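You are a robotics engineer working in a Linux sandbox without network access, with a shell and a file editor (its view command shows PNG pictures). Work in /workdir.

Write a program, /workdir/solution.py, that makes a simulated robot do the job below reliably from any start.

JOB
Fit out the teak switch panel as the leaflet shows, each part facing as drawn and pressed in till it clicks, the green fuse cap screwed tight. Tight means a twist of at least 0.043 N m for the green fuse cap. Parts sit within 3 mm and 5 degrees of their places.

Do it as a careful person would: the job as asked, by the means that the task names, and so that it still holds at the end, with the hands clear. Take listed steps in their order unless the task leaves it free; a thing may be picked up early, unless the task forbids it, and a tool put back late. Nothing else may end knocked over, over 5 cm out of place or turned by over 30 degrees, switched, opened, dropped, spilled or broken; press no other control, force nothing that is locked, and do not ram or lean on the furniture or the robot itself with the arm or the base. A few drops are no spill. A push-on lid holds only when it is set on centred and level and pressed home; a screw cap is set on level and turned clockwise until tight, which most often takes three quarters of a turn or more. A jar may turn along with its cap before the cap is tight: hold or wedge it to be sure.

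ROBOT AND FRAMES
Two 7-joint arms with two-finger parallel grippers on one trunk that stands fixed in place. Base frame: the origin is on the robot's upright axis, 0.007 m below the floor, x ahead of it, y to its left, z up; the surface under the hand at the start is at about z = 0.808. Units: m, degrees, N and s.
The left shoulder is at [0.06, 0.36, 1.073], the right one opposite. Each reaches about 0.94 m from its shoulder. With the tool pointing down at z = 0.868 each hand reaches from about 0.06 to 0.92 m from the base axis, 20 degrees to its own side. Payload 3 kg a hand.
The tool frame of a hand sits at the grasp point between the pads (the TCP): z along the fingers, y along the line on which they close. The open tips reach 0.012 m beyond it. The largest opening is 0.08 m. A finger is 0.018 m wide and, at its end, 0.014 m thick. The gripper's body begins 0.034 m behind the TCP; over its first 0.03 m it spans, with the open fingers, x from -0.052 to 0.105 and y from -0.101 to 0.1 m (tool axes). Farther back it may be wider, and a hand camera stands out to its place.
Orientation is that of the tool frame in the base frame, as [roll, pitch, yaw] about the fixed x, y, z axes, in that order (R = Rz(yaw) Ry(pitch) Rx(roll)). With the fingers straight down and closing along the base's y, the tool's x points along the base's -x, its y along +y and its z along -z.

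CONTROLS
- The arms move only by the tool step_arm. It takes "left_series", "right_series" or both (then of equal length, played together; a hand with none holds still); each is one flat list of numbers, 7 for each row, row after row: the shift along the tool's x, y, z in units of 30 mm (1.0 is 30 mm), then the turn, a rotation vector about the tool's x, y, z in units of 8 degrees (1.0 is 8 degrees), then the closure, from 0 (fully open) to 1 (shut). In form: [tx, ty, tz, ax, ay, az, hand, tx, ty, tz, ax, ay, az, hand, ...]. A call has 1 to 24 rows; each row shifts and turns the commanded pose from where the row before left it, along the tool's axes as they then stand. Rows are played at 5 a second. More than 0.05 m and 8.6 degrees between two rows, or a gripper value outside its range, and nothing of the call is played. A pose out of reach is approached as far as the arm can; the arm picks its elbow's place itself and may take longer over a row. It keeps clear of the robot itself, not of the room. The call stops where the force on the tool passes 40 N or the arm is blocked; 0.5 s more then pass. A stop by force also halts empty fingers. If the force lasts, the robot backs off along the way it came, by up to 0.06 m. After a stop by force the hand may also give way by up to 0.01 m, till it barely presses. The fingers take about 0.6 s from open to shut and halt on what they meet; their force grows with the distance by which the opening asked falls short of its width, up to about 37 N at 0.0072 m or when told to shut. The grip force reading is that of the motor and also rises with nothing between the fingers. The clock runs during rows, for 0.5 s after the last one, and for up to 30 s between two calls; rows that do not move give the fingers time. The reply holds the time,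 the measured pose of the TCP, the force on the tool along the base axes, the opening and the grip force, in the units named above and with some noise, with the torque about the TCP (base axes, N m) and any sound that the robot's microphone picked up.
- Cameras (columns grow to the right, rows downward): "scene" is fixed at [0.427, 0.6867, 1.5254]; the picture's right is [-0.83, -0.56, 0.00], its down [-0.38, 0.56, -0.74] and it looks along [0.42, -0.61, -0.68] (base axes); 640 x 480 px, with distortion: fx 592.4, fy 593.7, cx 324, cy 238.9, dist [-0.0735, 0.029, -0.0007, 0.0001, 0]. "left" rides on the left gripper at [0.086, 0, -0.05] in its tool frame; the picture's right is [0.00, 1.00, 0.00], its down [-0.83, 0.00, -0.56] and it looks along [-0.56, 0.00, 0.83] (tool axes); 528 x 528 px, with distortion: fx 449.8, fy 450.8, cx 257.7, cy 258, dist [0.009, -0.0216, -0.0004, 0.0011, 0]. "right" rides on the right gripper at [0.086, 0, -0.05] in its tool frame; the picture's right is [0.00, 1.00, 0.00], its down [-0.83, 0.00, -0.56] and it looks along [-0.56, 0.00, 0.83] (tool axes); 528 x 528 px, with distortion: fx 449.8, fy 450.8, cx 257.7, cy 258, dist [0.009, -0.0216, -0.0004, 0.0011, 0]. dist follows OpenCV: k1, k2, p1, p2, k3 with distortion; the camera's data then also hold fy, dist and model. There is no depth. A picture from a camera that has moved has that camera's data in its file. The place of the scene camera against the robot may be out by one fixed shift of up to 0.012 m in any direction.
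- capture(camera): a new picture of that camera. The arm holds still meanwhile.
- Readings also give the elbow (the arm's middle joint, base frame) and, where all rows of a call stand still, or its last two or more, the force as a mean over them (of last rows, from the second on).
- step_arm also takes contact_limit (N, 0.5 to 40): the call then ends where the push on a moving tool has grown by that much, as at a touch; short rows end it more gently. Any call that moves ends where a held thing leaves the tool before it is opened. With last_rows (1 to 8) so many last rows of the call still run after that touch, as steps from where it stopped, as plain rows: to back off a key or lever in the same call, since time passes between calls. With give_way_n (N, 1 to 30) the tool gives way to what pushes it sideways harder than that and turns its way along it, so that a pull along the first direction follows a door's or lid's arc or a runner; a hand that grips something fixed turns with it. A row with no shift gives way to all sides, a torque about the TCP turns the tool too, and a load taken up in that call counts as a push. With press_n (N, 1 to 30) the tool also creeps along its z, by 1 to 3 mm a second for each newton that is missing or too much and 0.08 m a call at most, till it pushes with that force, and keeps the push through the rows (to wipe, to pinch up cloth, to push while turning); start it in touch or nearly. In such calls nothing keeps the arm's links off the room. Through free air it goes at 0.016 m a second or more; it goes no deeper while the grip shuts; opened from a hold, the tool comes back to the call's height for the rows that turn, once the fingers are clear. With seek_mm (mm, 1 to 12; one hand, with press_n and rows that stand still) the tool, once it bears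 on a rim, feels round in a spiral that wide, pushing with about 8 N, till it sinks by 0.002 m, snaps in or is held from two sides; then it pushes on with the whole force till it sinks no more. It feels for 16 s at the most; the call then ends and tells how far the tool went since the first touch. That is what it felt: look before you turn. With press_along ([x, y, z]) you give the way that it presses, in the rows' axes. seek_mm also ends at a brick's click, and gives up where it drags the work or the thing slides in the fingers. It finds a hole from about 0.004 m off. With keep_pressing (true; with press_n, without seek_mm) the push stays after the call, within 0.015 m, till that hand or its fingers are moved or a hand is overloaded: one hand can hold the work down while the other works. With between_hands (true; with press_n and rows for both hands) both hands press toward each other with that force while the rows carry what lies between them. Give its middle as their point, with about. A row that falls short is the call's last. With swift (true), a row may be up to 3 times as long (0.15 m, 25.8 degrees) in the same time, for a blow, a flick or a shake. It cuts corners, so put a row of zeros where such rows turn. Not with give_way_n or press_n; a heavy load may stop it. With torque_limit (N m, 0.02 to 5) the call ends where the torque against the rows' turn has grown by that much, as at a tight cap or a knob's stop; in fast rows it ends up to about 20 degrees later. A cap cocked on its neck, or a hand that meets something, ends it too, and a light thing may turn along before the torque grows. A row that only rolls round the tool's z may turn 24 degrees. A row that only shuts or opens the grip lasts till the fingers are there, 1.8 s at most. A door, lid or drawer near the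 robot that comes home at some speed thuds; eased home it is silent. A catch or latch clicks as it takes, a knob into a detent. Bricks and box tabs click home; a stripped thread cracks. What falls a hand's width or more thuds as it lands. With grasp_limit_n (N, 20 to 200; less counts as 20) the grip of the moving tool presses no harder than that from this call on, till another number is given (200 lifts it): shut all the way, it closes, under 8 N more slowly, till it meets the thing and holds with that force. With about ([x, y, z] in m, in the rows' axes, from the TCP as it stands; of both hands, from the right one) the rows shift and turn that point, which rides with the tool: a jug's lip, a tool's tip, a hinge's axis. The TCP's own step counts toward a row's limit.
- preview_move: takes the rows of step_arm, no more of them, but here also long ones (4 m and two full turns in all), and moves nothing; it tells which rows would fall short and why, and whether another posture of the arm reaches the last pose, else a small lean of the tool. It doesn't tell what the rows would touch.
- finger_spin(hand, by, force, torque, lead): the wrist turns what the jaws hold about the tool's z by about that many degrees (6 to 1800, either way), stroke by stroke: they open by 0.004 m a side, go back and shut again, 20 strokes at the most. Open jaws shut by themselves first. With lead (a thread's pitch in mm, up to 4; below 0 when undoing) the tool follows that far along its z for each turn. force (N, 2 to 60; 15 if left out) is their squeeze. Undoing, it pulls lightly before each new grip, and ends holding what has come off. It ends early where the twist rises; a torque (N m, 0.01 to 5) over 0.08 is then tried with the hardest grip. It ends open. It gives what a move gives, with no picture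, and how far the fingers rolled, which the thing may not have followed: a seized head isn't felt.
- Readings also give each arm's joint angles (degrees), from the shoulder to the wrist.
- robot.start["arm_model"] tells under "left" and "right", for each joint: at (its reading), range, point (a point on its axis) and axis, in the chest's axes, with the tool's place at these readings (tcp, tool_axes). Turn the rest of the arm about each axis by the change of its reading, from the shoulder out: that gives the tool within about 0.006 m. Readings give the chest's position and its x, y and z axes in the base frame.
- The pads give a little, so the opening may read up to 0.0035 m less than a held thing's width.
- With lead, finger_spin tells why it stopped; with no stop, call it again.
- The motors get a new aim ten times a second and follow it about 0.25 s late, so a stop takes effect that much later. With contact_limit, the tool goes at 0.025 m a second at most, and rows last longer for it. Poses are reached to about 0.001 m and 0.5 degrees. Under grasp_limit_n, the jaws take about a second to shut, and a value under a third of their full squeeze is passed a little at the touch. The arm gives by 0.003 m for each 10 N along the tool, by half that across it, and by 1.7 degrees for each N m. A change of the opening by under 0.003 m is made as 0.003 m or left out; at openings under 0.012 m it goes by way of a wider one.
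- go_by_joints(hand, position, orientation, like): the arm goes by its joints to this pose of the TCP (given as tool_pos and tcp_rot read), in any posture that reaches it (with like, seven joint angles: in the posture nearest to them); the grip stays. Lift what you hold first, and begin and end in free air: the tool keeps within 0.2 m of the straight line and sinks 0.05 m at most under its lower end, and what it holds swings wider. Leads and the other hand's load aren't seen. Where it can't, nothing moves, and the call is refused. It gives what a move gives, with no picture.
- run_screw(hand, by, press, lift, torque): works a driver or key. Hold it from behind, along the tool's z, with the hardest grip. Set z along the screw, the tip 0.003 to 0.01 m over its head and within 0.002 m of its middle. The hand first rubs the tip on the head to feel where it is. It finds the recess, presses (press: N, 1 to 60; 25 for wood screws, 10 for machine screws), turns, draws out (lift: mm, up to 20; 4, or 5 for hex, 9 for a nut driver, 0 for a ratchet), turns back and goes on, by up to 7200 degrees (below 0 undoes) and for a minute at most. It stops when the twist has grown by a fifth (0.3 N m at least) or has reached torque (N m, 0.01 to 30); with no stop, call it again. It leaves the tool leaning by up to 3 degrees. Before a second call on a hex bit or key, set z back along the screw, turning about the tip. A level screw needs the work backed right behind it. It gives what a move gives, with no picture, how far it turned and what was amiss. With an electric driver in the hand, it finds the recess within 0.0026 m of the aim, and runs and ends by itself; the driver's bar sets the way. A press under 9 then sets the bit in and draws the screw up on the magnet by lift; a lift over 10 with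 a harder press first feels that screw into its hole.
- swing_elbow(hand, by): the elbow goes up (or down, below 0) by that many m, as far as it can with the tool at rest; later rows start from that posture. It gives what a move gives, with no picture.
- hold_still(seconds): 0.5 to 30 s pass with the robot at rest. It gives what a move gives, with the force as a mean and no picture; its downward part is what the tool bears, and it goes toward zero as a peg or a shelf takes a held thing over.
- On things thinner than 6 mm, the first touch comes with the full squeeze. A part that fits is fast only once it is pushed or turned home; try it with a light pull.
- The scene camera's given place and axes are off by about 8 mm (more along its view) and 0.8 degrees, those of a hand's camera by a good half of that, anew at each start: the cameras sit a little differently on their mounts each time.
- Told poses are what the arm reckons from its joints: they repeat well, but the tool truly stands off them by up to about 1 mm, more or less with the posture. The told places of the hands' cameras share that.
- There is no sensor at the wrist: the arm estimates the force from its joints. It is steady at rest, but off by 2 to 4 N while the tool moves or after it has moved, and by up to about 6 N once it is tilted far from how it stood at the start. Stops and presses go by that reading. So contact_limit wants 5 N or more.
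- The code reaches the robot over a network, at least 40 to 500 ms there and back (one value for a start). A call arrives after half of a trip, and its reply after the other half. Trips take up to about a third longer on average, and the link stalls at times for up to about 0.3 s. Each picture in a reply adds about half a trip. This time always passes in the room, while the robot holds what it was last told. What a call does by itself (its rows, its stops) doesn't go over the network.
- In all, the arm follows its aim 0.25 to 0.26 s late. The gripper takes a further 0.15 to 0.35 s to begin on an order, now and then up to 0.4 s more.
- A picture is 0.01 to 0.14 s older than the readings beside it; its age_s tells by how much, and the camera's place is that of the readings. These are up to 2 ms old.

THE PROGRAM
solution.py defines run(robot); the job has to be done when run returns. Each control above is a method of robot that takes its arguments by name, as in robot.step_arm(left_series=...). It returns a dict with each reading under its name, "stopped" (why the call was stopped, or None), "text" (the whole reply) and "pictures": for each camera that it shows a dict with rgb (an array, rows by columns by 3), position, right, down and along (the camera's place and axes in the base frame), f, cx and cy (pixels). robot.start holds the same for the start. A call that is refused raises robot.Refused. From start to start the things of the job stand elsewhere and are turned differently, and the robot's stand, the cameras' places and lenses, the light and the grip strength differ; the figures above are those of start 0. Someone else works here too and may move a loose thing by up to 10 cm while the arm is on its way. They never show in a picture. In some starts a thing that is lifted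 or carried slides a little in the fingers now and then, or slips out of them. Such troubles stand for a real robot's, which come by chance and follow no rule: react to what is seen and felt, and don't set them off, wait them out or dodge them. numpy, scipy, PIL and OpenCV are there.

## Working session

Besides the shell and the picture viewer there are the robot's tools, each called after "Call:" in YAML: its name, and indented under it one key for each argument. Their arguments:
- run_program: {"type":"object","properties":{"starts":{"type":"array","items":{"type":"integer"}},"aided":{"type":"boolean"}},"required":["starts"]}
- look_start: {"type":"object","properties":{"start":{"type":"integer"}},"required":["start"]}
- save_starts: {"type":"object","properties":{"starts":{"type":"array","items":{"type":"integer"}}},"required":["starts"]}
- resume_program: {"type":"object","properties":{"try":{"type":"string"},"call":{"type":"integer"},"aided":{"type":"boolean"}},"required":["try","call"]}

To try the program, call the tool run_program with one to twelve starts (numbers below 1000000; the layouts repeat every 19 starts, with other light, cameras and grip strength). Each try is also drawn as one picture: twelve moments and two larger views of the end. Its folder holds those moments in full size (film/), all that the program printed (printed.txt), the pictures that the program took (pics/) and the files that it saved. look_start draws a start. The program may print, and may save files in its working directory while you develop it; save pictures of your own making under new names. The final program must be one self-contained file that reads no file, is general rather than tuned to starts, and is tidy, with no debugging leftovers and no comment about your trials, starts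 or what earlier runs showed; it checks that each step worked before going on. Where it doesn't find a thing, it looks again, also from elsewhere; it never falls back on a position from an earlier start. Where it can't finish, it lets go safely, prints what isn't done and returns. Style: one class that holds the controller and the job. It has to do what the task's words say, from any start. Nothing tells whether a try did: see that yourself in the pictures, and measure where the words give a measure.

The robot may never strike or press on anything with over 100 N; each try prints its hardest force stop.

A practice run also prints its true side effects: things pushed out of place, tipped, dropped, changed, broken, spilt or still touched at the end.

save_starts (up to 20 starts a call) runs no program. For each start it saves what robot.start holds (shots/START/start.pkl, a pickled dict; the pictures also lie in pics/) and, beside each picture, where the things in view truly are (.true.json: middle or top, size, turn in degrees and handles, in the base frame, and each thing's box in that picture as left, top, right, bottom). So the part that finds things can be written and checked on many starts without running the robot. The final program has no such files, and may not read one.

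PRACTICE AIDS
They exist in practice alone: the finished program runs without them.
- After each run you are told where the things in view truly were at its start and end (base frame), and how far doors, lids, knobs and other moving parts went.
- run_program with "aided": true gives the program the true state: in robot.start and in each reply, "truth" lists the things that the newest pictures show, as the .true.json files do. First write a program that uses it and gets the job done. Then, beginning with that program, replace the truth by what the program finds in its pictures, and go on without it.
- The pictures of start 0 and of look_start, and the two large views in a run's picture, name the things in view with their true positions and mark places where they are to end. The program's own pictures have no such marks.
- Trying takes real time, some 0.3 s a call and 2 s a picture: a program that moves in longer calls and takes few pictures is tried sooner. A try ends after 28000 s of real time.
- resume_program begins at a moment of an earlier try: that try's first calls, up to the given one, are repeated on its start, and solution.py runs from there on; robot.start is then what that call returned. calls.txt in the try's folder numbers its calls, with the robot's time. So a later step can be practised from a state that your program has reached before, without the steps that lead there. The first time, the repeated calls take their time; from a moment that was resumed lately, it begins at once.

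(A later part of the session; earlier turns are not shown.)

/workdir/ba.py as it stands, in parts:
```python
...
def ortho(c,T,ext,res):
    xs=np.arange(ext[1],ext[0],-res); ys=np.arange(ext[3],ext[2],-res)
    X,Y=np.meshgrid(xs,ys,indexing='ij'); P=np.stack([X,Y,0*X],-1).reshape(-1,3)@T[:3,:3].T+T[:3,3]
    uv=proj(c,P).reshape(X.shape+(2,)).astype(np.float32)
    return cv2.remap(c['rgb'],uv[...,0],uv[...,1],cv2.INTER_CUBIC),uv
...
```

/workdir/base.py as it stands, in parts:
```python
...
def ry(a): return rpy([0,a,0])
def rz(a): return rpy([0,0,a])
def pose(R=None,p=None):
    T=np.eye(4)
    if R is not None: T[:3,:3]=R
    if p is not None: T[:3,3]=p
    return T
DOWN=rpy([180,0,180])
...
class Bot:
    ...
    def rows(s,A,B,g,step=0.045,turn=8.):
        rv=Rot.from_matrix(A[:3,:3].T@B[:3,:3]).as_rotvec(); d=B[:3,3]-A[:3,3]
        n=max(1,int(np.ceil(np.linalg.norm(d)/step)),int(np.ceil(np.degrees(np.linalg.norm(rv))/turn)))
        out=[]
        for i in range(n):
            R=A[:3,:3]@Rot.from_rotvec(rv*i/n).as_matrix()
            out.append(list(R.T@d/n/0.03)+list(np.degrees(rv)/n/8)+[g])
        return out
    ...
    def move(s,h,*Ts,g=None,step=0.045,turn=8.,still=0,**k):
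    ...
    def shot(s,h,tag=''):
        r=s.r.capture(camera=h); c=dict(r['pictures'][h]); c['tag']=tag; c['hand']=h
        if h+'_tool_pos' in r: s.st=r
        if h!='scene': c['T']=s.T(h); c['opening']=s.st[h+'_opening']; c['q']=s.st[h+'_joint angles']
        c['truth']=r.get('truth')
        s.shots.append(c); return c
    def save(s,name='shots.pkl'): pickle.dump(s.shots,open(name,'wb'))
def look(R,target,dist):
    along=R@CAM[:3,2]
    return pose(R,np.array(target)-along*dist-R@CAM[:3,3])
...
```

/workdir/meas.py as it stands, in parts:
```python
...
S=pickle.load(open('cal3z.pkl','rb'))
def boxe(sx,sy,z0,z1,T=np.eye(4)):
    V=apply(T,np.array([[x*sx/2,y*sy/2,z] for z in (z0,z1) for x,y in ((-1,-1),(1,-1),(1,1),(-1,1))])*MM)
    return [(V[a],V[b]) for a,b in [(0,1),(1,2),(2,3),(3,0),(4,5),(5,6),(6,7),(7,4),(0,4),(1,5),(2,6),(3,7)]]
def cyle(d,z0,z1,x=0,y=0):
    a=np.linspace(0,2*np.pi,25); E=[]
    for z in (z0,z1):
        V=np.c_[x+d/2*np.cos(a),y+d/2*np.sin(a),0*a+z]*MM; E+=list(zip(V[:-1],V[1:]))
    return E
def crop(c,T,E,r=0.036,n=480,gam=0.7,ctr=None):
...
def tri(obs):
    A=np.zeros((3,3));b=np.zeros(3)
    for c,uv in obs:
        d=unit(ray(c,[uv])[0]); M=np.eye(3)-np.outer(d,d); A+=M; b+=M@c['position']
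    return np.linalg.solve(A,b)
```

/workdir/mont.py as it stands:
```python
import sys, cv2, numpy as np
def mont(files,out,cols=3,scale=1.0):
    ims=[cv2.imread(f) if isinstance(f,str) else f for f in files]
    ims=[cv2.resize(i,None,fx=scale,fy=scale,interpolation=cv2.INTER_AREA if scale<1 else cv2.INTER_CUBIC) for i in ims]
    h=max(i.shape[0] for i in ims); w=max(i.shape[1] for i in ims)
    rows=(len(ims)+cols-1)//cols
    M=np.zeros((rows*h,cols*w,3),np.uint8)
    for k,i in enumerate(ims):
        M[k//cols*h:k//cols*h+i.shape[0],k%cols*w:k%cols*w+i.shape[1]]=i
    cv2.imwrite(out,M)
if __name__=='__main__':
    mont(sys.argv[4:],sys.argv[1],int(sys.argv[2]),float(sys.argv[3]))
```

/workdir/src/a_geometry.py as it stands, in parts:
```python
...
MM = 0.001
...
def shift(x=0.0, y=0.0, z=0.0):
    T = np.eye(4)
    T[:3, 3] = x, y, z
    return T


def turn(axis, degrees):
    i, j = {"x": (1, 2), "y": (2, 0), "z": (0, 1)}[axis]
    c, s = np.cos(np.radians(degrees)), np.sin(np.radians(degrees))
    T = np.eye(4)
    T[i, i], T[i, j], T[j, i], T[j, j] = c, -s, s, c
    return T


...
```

View /workdir/v/a.png

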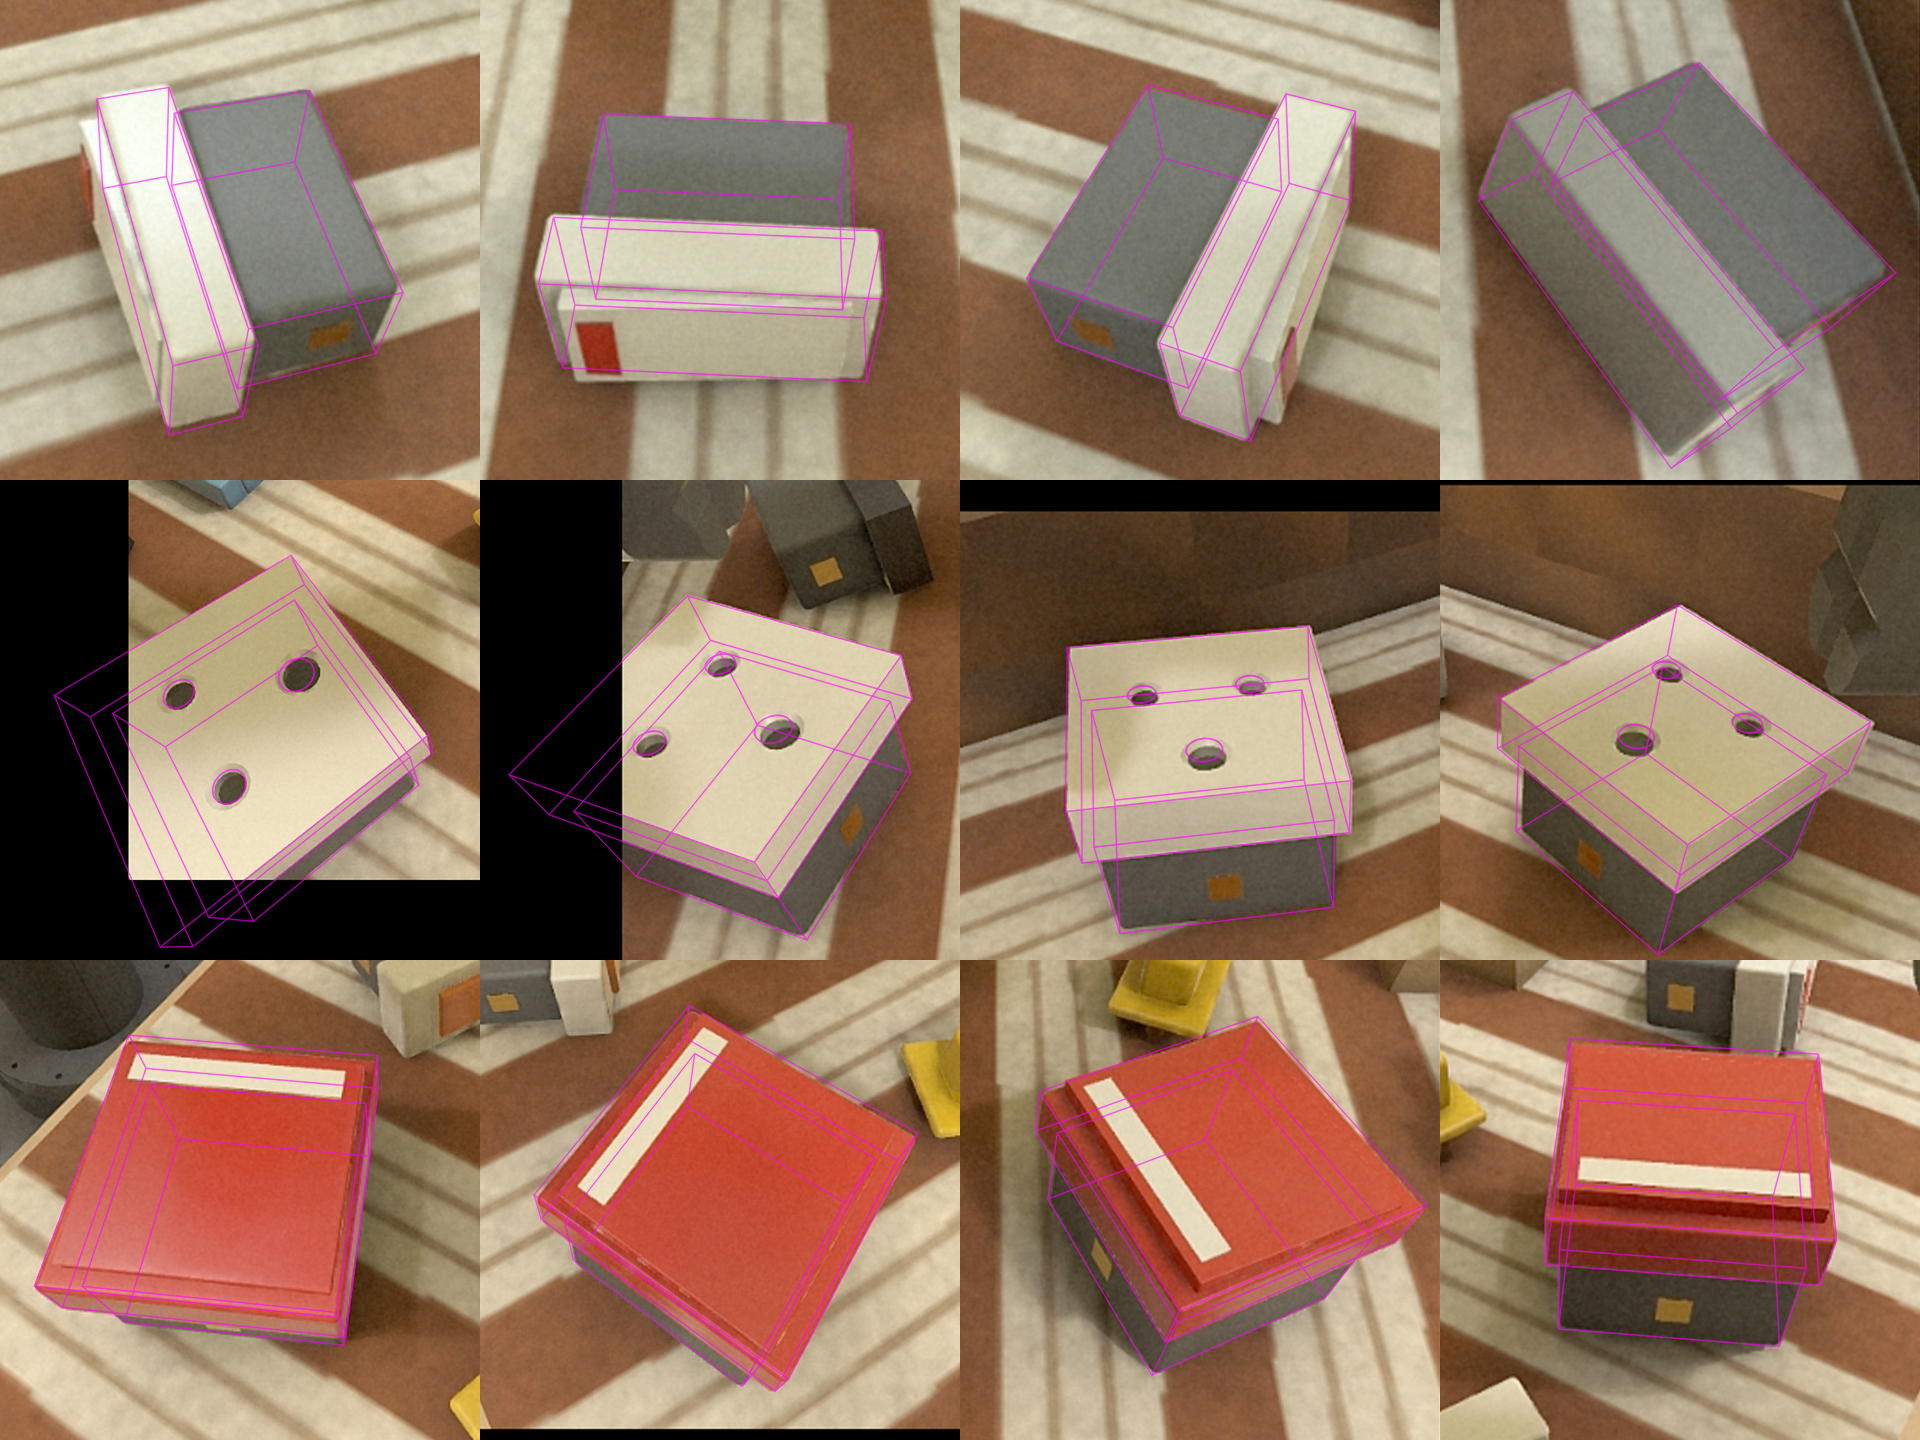

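```bash
cd /workdir; cat >> meas.py <<'E'
from ba import ortho
def grid(cs,T,r=26,n=480,ry=None):
    res=2*r/n; ry=ry or r
    O=np.median([ortho(c,T,(-r*MM,r*MM,-ry*MM,ry*MM),res*MM)[0] for c in cs],0)
    im=(255*(O[...,::-1]/255)**0.7).astype(np.uint8).copy(); o=im.copy()
    for v in range(-500,500,5 if r<70 else 50):
        a=int((r-v)/res); b=int((ry-v)/res); col=(255,0,255) if v==0 else (255,255,0)
        cv2.line(o,(0,a),(5000,a),col,1); cv2.line(o,(b,0),(b,5000),col,1)
    return cv2.addWeighted(im,.65,o,.35,0)
def mod(w): return boxe(45,w,0,11)+boxe(38,w-4,-22,0)
def lying(c,yaw,h,tilt=85): return shift(*c)@turn('z',yaw+90)@turn('x',-tilt)@shift(0,0,(22-h/2)*MM)
E
python3 - <<'E'
from meas import *
np.set_printoptions(precision=4,suppress=True)
def px(k,x,y,col,row,cell): # from the montages
    return (S[k],(527-(x-col*cell)*528/cell,527-(y-row*cell)*528/cell))
I=[]
T=lying([0.683,0.215,0.8168],-3,36)
I.append(grid([S[38]],T@shift(0,0,.0122)@turn('y',-3.5)))
I.append(grid([S[38],S[37],S[39]],T@shift(0,-.009,0)@turn('x',90)))
T=shift(0.739,-0.234,0.8285)@turn('z',159+90)
I.append(grid([S[k] for k in (17,18,19)],T@shift(0,0,.011)))
T=shift(0.65,-0.304,0.8285)@turn('z',24+90)
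I.append(grid([S[k] for k in (12,13,14,15)],T@shift(0,0,.0122)@turn('y',-3.5)))
T=shift(0.837,0.133,0.8285)@turn('z',5+90)
I.append(grid([S[k] for k in (34,35,36)],T@shift(0,0,.011)))
I.append(crop(S[34],T,mod(45)+cyle(5,11,20),.04)[0])
T=lying([0.653,-0.226,0.8168],150,35)
I.append(grid([S[12],S[19]],T@shift(0,0,.013)))
T=lying([0.619,0.026,0.8175],-96+90,36,90)
I.append(grid([S[32]],T@shift(0,0,.014)))
T=lying([0.826,-0.233,0.8168],116,33)
I.append(grid([S[25]],T@shift(0,0,.011)))
k=tri([px(34,708,815,1,1,483),px(35,1111,759,2,1,483),px(36,1637,682,3,1,483)]); print('knob top',k)
for j in (34,35): I.append(crop(S[j],shift(k[0],k[1],0.8065),cyle(24,0,15),.02)[0])
g=tri([px(16,316,708,0,1,496),px(17,811,768,1,1,496),px(18,1234,800,2,1,496),px(19,1661,762,3,1,496)]); print('guard top',g)
print('holes',tri([px(20,250,1265,0,2,496),px(21,762,1242,1,2,496),px(22,1241,1231,2,2,496)]),tri([px(20,383,1284,0,2,496),px(21,761,1152,1,2,496),px(22,1133,1198,2,2,496)]),tri([px(20,450,1294,0,2,496),px(21,761,1118,1,2,496),px(22,1085,1184,2,2,496)]))
I.append(grid([S[k] for k in (20,21,22)],shift(0.745,-0.384,0.8205),50))
mont(I,'v/a.png',4)
I=[]
T=shift(0.826,-0.311,0.8155)@turn('z',-125)@turn('y',90)@shift(0,0,-.004)
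for j in (23,24,25,17): I.append(crop(S[j],T,cyle(18,0,16)+cyle(5,-8,0),.02)[0])
for j in (16,17,18,19,20,15,14,7): 
    im,A=crop(S[j],T,[],.024,ctr=g-[0,0,.008]); I.append(im); print(j,A.ravel())
mont(I,'v/b.png',4)
E
```

```text
knob top [0.7714 0.2018 0.8213]
guard top [ 0.7171 -0.3093  0.8295]
holes [ 0.7416 -0.3862  0.8193] [ 0.782  -0.3867  0.8199] [ 0.8014 -0.387   0.8198]
16 [  -3.105     0.      848.9207    0.       -3.105  1131.2295]
17 [ -2.839    0.     795.7983   0.      -2.839  863.4166]
18 [ -2.6873   0.     963.4419   0.      -2.6873 746.8201]
19 [  -2.8844    0.     1216.6777    0.       -2.8844  900.9391]
20 [  -4.1213    0.     1434.3513    0.       -4.1213 1950.7131]
15 [  -4.5973    0.     1758.3677    0.       -4.5973 2079.316 ]
14 [  -4.4611    0.      883.1555    0.       -4.4611 1928.9452]
7 [  -6.5802    0.     1300.3388    0.       -6.5802 3447.9893]
```

View /workdir/v/a.png

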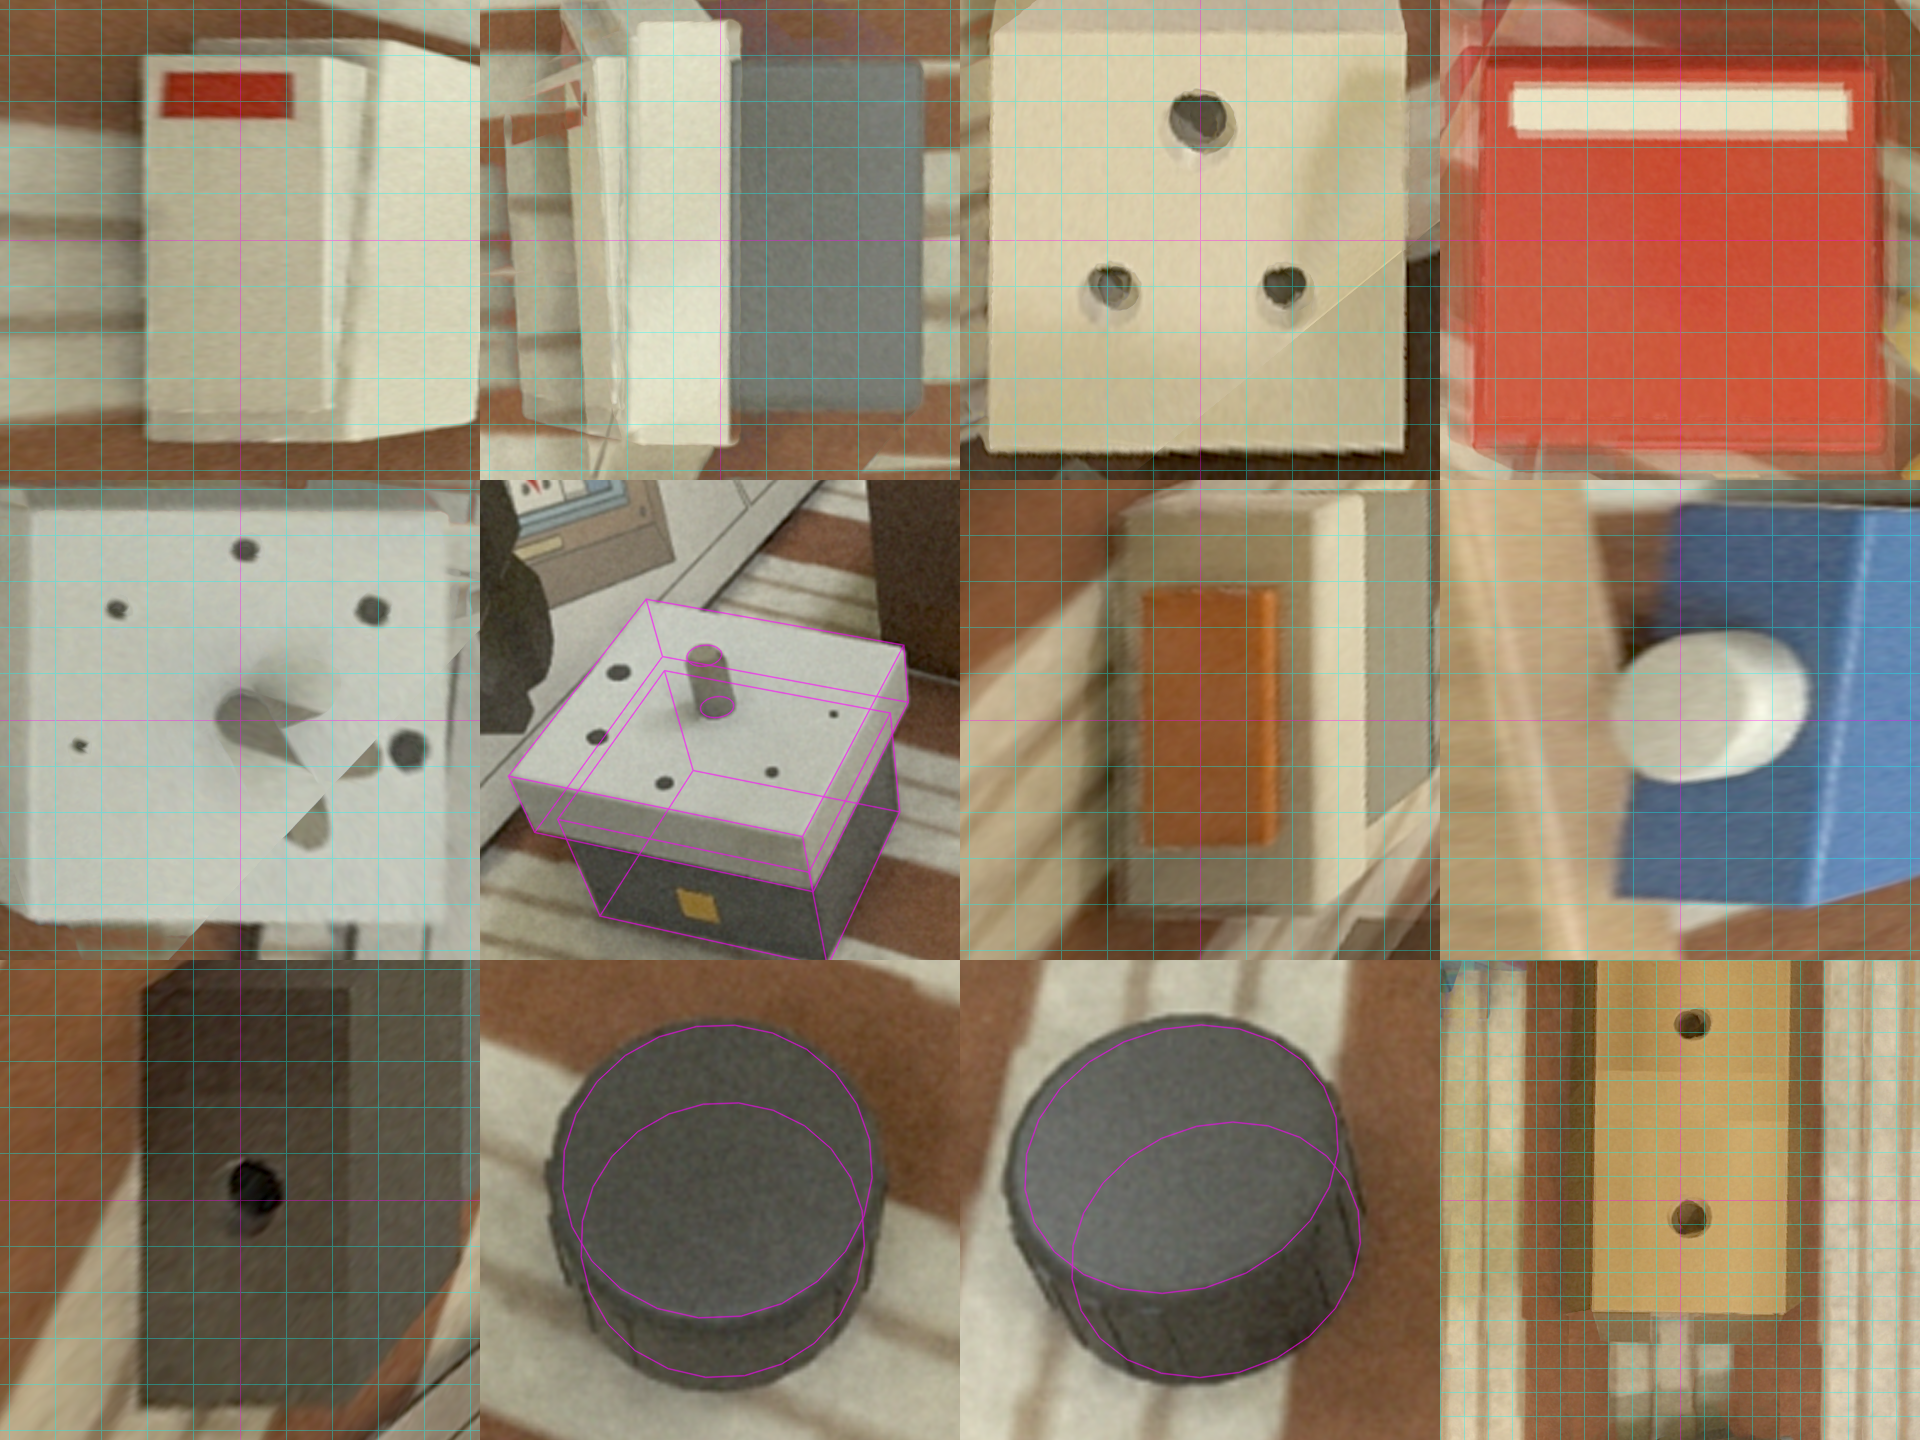

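View /workdir/v/b.png

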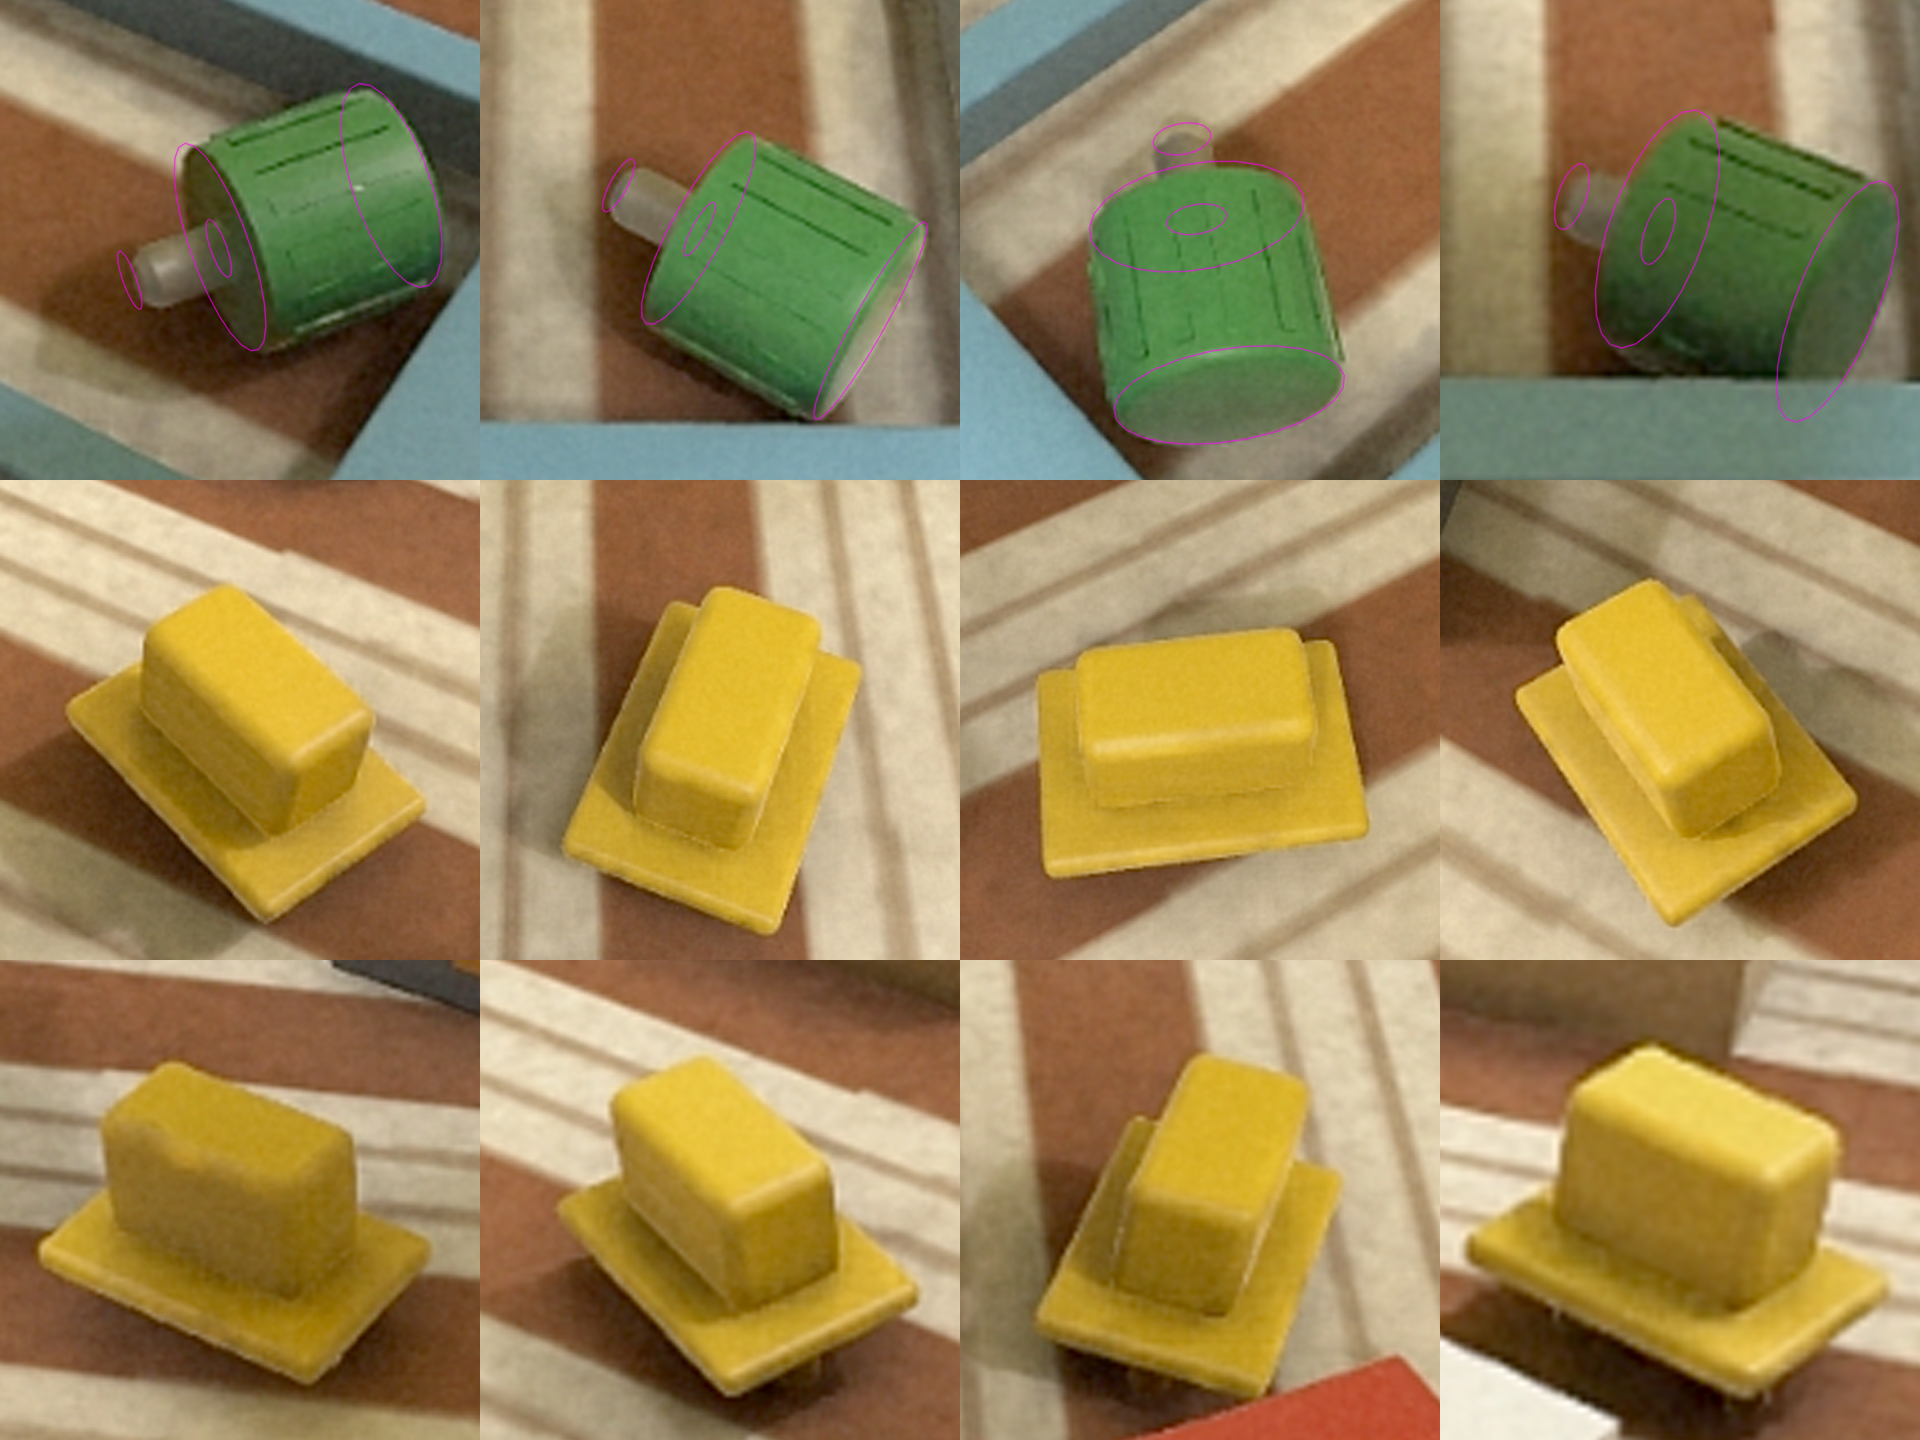

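```bash
cd /workdir
cat > exp3.py <<'E'
def run(robot):
    b=Bot(robot)
    r=robot.capture(camera='left'); print(r.keys())
    b.move('left',pose(DOWN,[0.5,0.12,1.15]))
    for yaw,pit in ((40,-56),(55,-75),(65,-45)):
        T=look(rz(yaw)@ry(pit)@DOWN,[0.5,0.16,1.15],0.27)
        print(robot.preview_move(right_series=[float(v) for r in b.rows(b.T('right'),T,0) for v in r]))
        b.move('right',T); b.shot('right')
    b.move('left',pose(DOWN,[0.5,0.4,1.1]))
    h='right'
    P=pose(rz(-0.9),[0.7442,-0.0502,0.8522])
    up=lambda T,z: pose(p=[0,0,z])@T
    O=pose(rz(114),[0.65,-0.304,0.8285])
    G=pose(rz(-90)@DOWN,[0,0,0.013])
    b.move(h,up(O@G,.2),up(O@G,.05),g=0.2); b.move(h,O@G,step=.01,still=2)
    b.move(h,O@G,g=1,still=4); print(b.st['text']); b.shot(h)
    S=P@pose(p=[-.0425,.069,0])
    b.move(h,up(O@G,.09),up(S@G,.06),up(S@G,.026),step=.02); b.shot(h)
    for i in range(3):
        b.move(h,up(S@G,.026),still=2)
    b.shot(h)
    for z in (22,20,16,12,8,6,5,4,3,2,1,0,-1,-2,-3,-4,-5):
        b.move(h,up(S@G,z*.001),still=2); print(z,[l for l in b.st['text'].split('\n') if not l.startswith(('left','right','chest','clock'))], b.st['right_torque'],b.st['right_gripper_force'])
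    c=b.shot(h); print([t for t in c['truth'] if 'red' in t['name']])
    b.move(h,S@G); b.move(h,S@G,g=.3,still=3); b.move(h,up(S@G,.08))
    c=b.shot(h); print([t for t in c['truth'] if 'red' in t['name']])
    O=pose(rz(159+90),[0.739,-0.234,0.8285])
    G=pose(rz(0)@DOWN,[0,0,0.013])
    b.move(h,up(O@G,.12),up(O@G,.05),g=0.2); b.move(h,O@G,step=.01,still=2)
    b.move(h,O@G,g=1,still=4)
    S=P@pose(p=[-.0425,-.023,0])
    b.move(h,up(O@G,.09),up(S@G,.06),up(S@G,.026),step=.02)
    b.move(h,up(S@G,.026),still=2);b.move(h,up(S@G,.015),step=.003,still=2)
    b.move(h,up(S@G,.015),g=.3,still=3); print(b.st['text']); b.move(h,up(S@G,.08))
    c=b.shot(h); print([t for t in c['truth'] if 'socket' in t['name']])
    b.move(h,up(S@G,.03),g=1,still=3)
    for z in (18,16,14,13,12,11,10,9,8,7,6,5,4):
        b.move(h,up(S@G,z*.001),still=2); print(z,[l for l in b.st['text'].split('\n') if not l.startswith(('left','right','chest','clock'))], b.st['right_torque'],b.st['right_gripper_force'])
    b.move(h,up(S@G,.08),g=0)
    c=b.shot(h); print([t for t in c['truth'] if 'socket' in t['name']])
    b.save()
E
cat base.py exp3.py > solution.py
cat > show.py <<'E'
import pickle,cv2,sys,glob
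from mont import mont
d=sorted(glob.glob('runs/*'))[-1] if len(sys.argv)<2 or sys.argv[1]=='-' else glob.glob('runs/'+sys.argv[1]+'*')[0]
S=pickle.load(open(d+'/shots.pkl','rb'))
I=[]
for k,s in enumerate(S):
    if len(sys.argv)>2 and str(k) not in sys.argv[2:]: continue
    i=s['rgb'][::-1,::-1,::-1].copy(); cv2.putText(i,f"{k} {s['tag']}",(200,20),0,0.6,(0,255,255),2); I.append(i)
mont(I,'v/a.png',min(4,len(I)),0.9)
E
```

```text
(no output)
```

Call:
run_program:
  starts: [3]
  aided: true

```text
start 3: the program ran to its end; ended at 93 s after 69 calls; force stops 2, the hardest at 55 N; side effects: none; picture: runs/006_start3/film.png
truly, at the start (base frame, m): pilot lamp module middle [0.653, -0.226, 0.817], turned 150.0 degrees; fuse holder module middle [0.826, -0.233, 0.817], turned 116.0 degrees; white switch module middle [0.649, 0.126, 0.817], turned -155.0 degrees; white switch module middle [0.734, 0.304, 0.817], turned -129.0 degrees; white switch module middle [0.683, 0.215, 0.817], turned -3.0 degrees; white switch module middle [0.931, 0.316, 0.817], turned 1.0 degrees; fan regulator module middle [0.837, 0.133, 0.828], turned 5.0 degrees; red main switch module middle [0.65, -0.304, 0.825], turned 24.0 degrees; grey blank module middle [0.756, 0.117, 0.817], turned -61.0 degrees; white switch module middle [0.614, -0.08, 0.817], turned -176.0 degrees; socket module middle [0.739, -0.234, 0.823], turned 159.0 degrees; white switch module middle [0.674, -0.391, 0.817], turned 8.0 degrees; blue bell push module middle [0.619, 0.026, 0.817], turned -96.0 degrees; blue cover frame middle [0.913, 0.231, 0.811], turned 6.0 degrees; blue cover frame middle [0.902, -0.311, 0.811], turned -1.0 degrees; green fuse cap middle [0.826,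 -0.311, 0.815], turned -125.0 degrees
truly, at the end (base frame, m): pilot lamp module middle [0.653, -0.226, 0.817], turned 150.0 degrees; fuse holder module middle [0.826, -0.233, 0.817], turned 116.0 degrees; white switch module middle [0.649, 0.126, 0.817], turned -155.0 degrees; white switch module middle [0.734, 0.304, 0.817], turned -129.0 degrees; white switch module middle [0.683, 0.215, 0.817], turned -3.0 degrees; white switch module middle [0.931, 0.316, 0.817], turned 1.0 degrees; fan regulator module middle [0.837, 0.133, 0.828], turned 5.0 degrees; red main switch module middle [0.703, 0.02, 0.849], turned -91.0 degrees; grey blank module middle [0.756, 0.117, 0.817], turned -61.0 degrees; white switch module middle [0.614, -0.08, 0.817], turned -176.0 degrees; socket module middle [0.701, -0.072, 0.847], turned -91.0 degrees; white switch module middle [0.674, -0.391, 0.817], turned 8.0 degrees; blue bell push module middle [0.619, 0.026, 0.817], turned -96.0 degrees; blue cover frame middle [0.913, 0.231, 0.811], turned 6.0 degrees; blue cover frame middle [0.902, -0.311, 0.811], turned -1.0 degrees; green fuse cap middle [0.826, -0.311, 0.815], turned -125.0 degrees
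25.6, 86.8, 49.4, 62.9, 0.0]
12 ['stops so far: 1, the hardest at 55 N'] [0.01, 0.04, 0.03] 34.9
move right [ 0.7013 -0.0725  0.8762] err mm [-0.2  0.5  0.9] deg 0.28 F [0.2, -0.9, 3.4] op 0.0 t 82.9 q [-115.5, -56.3, 125.5, 86.5, 49.1, 63.4, 0.3]
11 ['stops so far: 1, the hardest at 55 N'] [0.09, 0.02, -0.02] 34.2
move right [ 0.7013 -0.0725  0.8752] err mm [0.3 0.4 1.9] deg 0.22 F [-2.3, -1.6, 7.1] op 0.0 t 84.2 q [-116.3, -55.5, 126.9, 86.5, 47.8, 62.7, 0.4]
10 ['stops so far: 1, the hardest at 55 N'] [0.03, 0.03, -0.1] 34.8
move right [ 0.7013 -0.0725  0.8742] err mm [0.3 0.2 2.8] deg 0.37 F [-1.7, -1.2, 11.8] op 0.0 t 85.5 q [-116.5, -55.4, 127.0, 86.6, 48.1, 62.6, 0.1]
9 ['stops so far: 1, the hardest at 55 N'] [0.06, -0.05, -0.09] 34.9
move right [ 0.7013 -0.0725  0.8732] err mm [0.3 0.2 3.7] deg 0.14 F [-4.5, -1.9, 19.4] op 0.0 t 86.7 q [-116.4, -55.5, 126.9, 86.5, 48.1, 62.6, 0.5]
8 ['stops so far: 1, the hardest at 55 N'] [0.0, -0.01, -0.1] 34.8
move right [ 0.7013 -0.0725  0.8722] err mm [-0.  -0.1  3.9] deg 0.14 F [-7.8, -2.9, 25.3] op 0.0 t 88.0 q [-116.4, -55.7, 126.9, 86.5, 48.1, 62.6, 0.6]
7 ['heard: snap', 'stops so far: 1, the hardest at 55 N'] [0.02, 0.15, -0.03] 34.5
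move right [ 0.7013 -0.0725  0.8712] err mm [ 0.1 -0.2  4.9] deg 0.24 F [-9.8, -3.3, 34.6] op 0.0 t 89.2 q [-116.4, -55.7, 126.9, 86.5, 48.2, 62.6, 0.6]
6 ['stops so far: 1, the hardest at 55 N'] [-0.04, 0.25, -0.07] 34.9
  stopped stopped in row 2 (right hand): the force on the tool passed its limit at 46 N (the readings are from after the stop); the commanded pose is now the measured one
move right [ 0.7013 -0.0725  0.8702] err mm [1.5 0.3 5.7] deg 0.14 F [-0.3, -0.6, 1.1] op 0.0096 t 90.2 q [-116.5, -56.0, 126.7, 86.1, 48.2, 63.0, 0.6]
5 ['stops so far: 2, the hardest at 55 N', 'stopped in row 2 (right hand): the force on the tool passed its limit at 46 N (the readings are from after the stop); the commanded pose is now the measured one'] [0.04, -0.14, 0.05] 1.9
move right [ 0.7013 -0.0725  0.8692] err mm [1.5 0.  6.7] deg 0.33 F [1.5, 0.5, 15.0] op 0.0 t 91.5 q [-116.2, -55.9, 126.6, 86.5, 48.4, 62.5, 0.4]
4 ['stops so far: 2, the hardest at 55 N'] [-0.03, -0.06, 0.04] 0.1
move right [ 0.7013 -0.0725  0.9452] err mm [-1.4 -0.6 -7.9] deg 0.51 F [0.8, -0.3, -0.2] op 0.0799 t 93.1 q [-114.1, -51.7, 122.4, 85.7, 45.2, 68.4, 1.9]
[{'name': 'socket module', 'centre': [0.701, -0.072, 0.847], 'size': [0.045, 0.045, 0.033], 'yaw': -91.0, 'tilt': 0, 'foot_top_z': [0.83, 0.863]}]
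```

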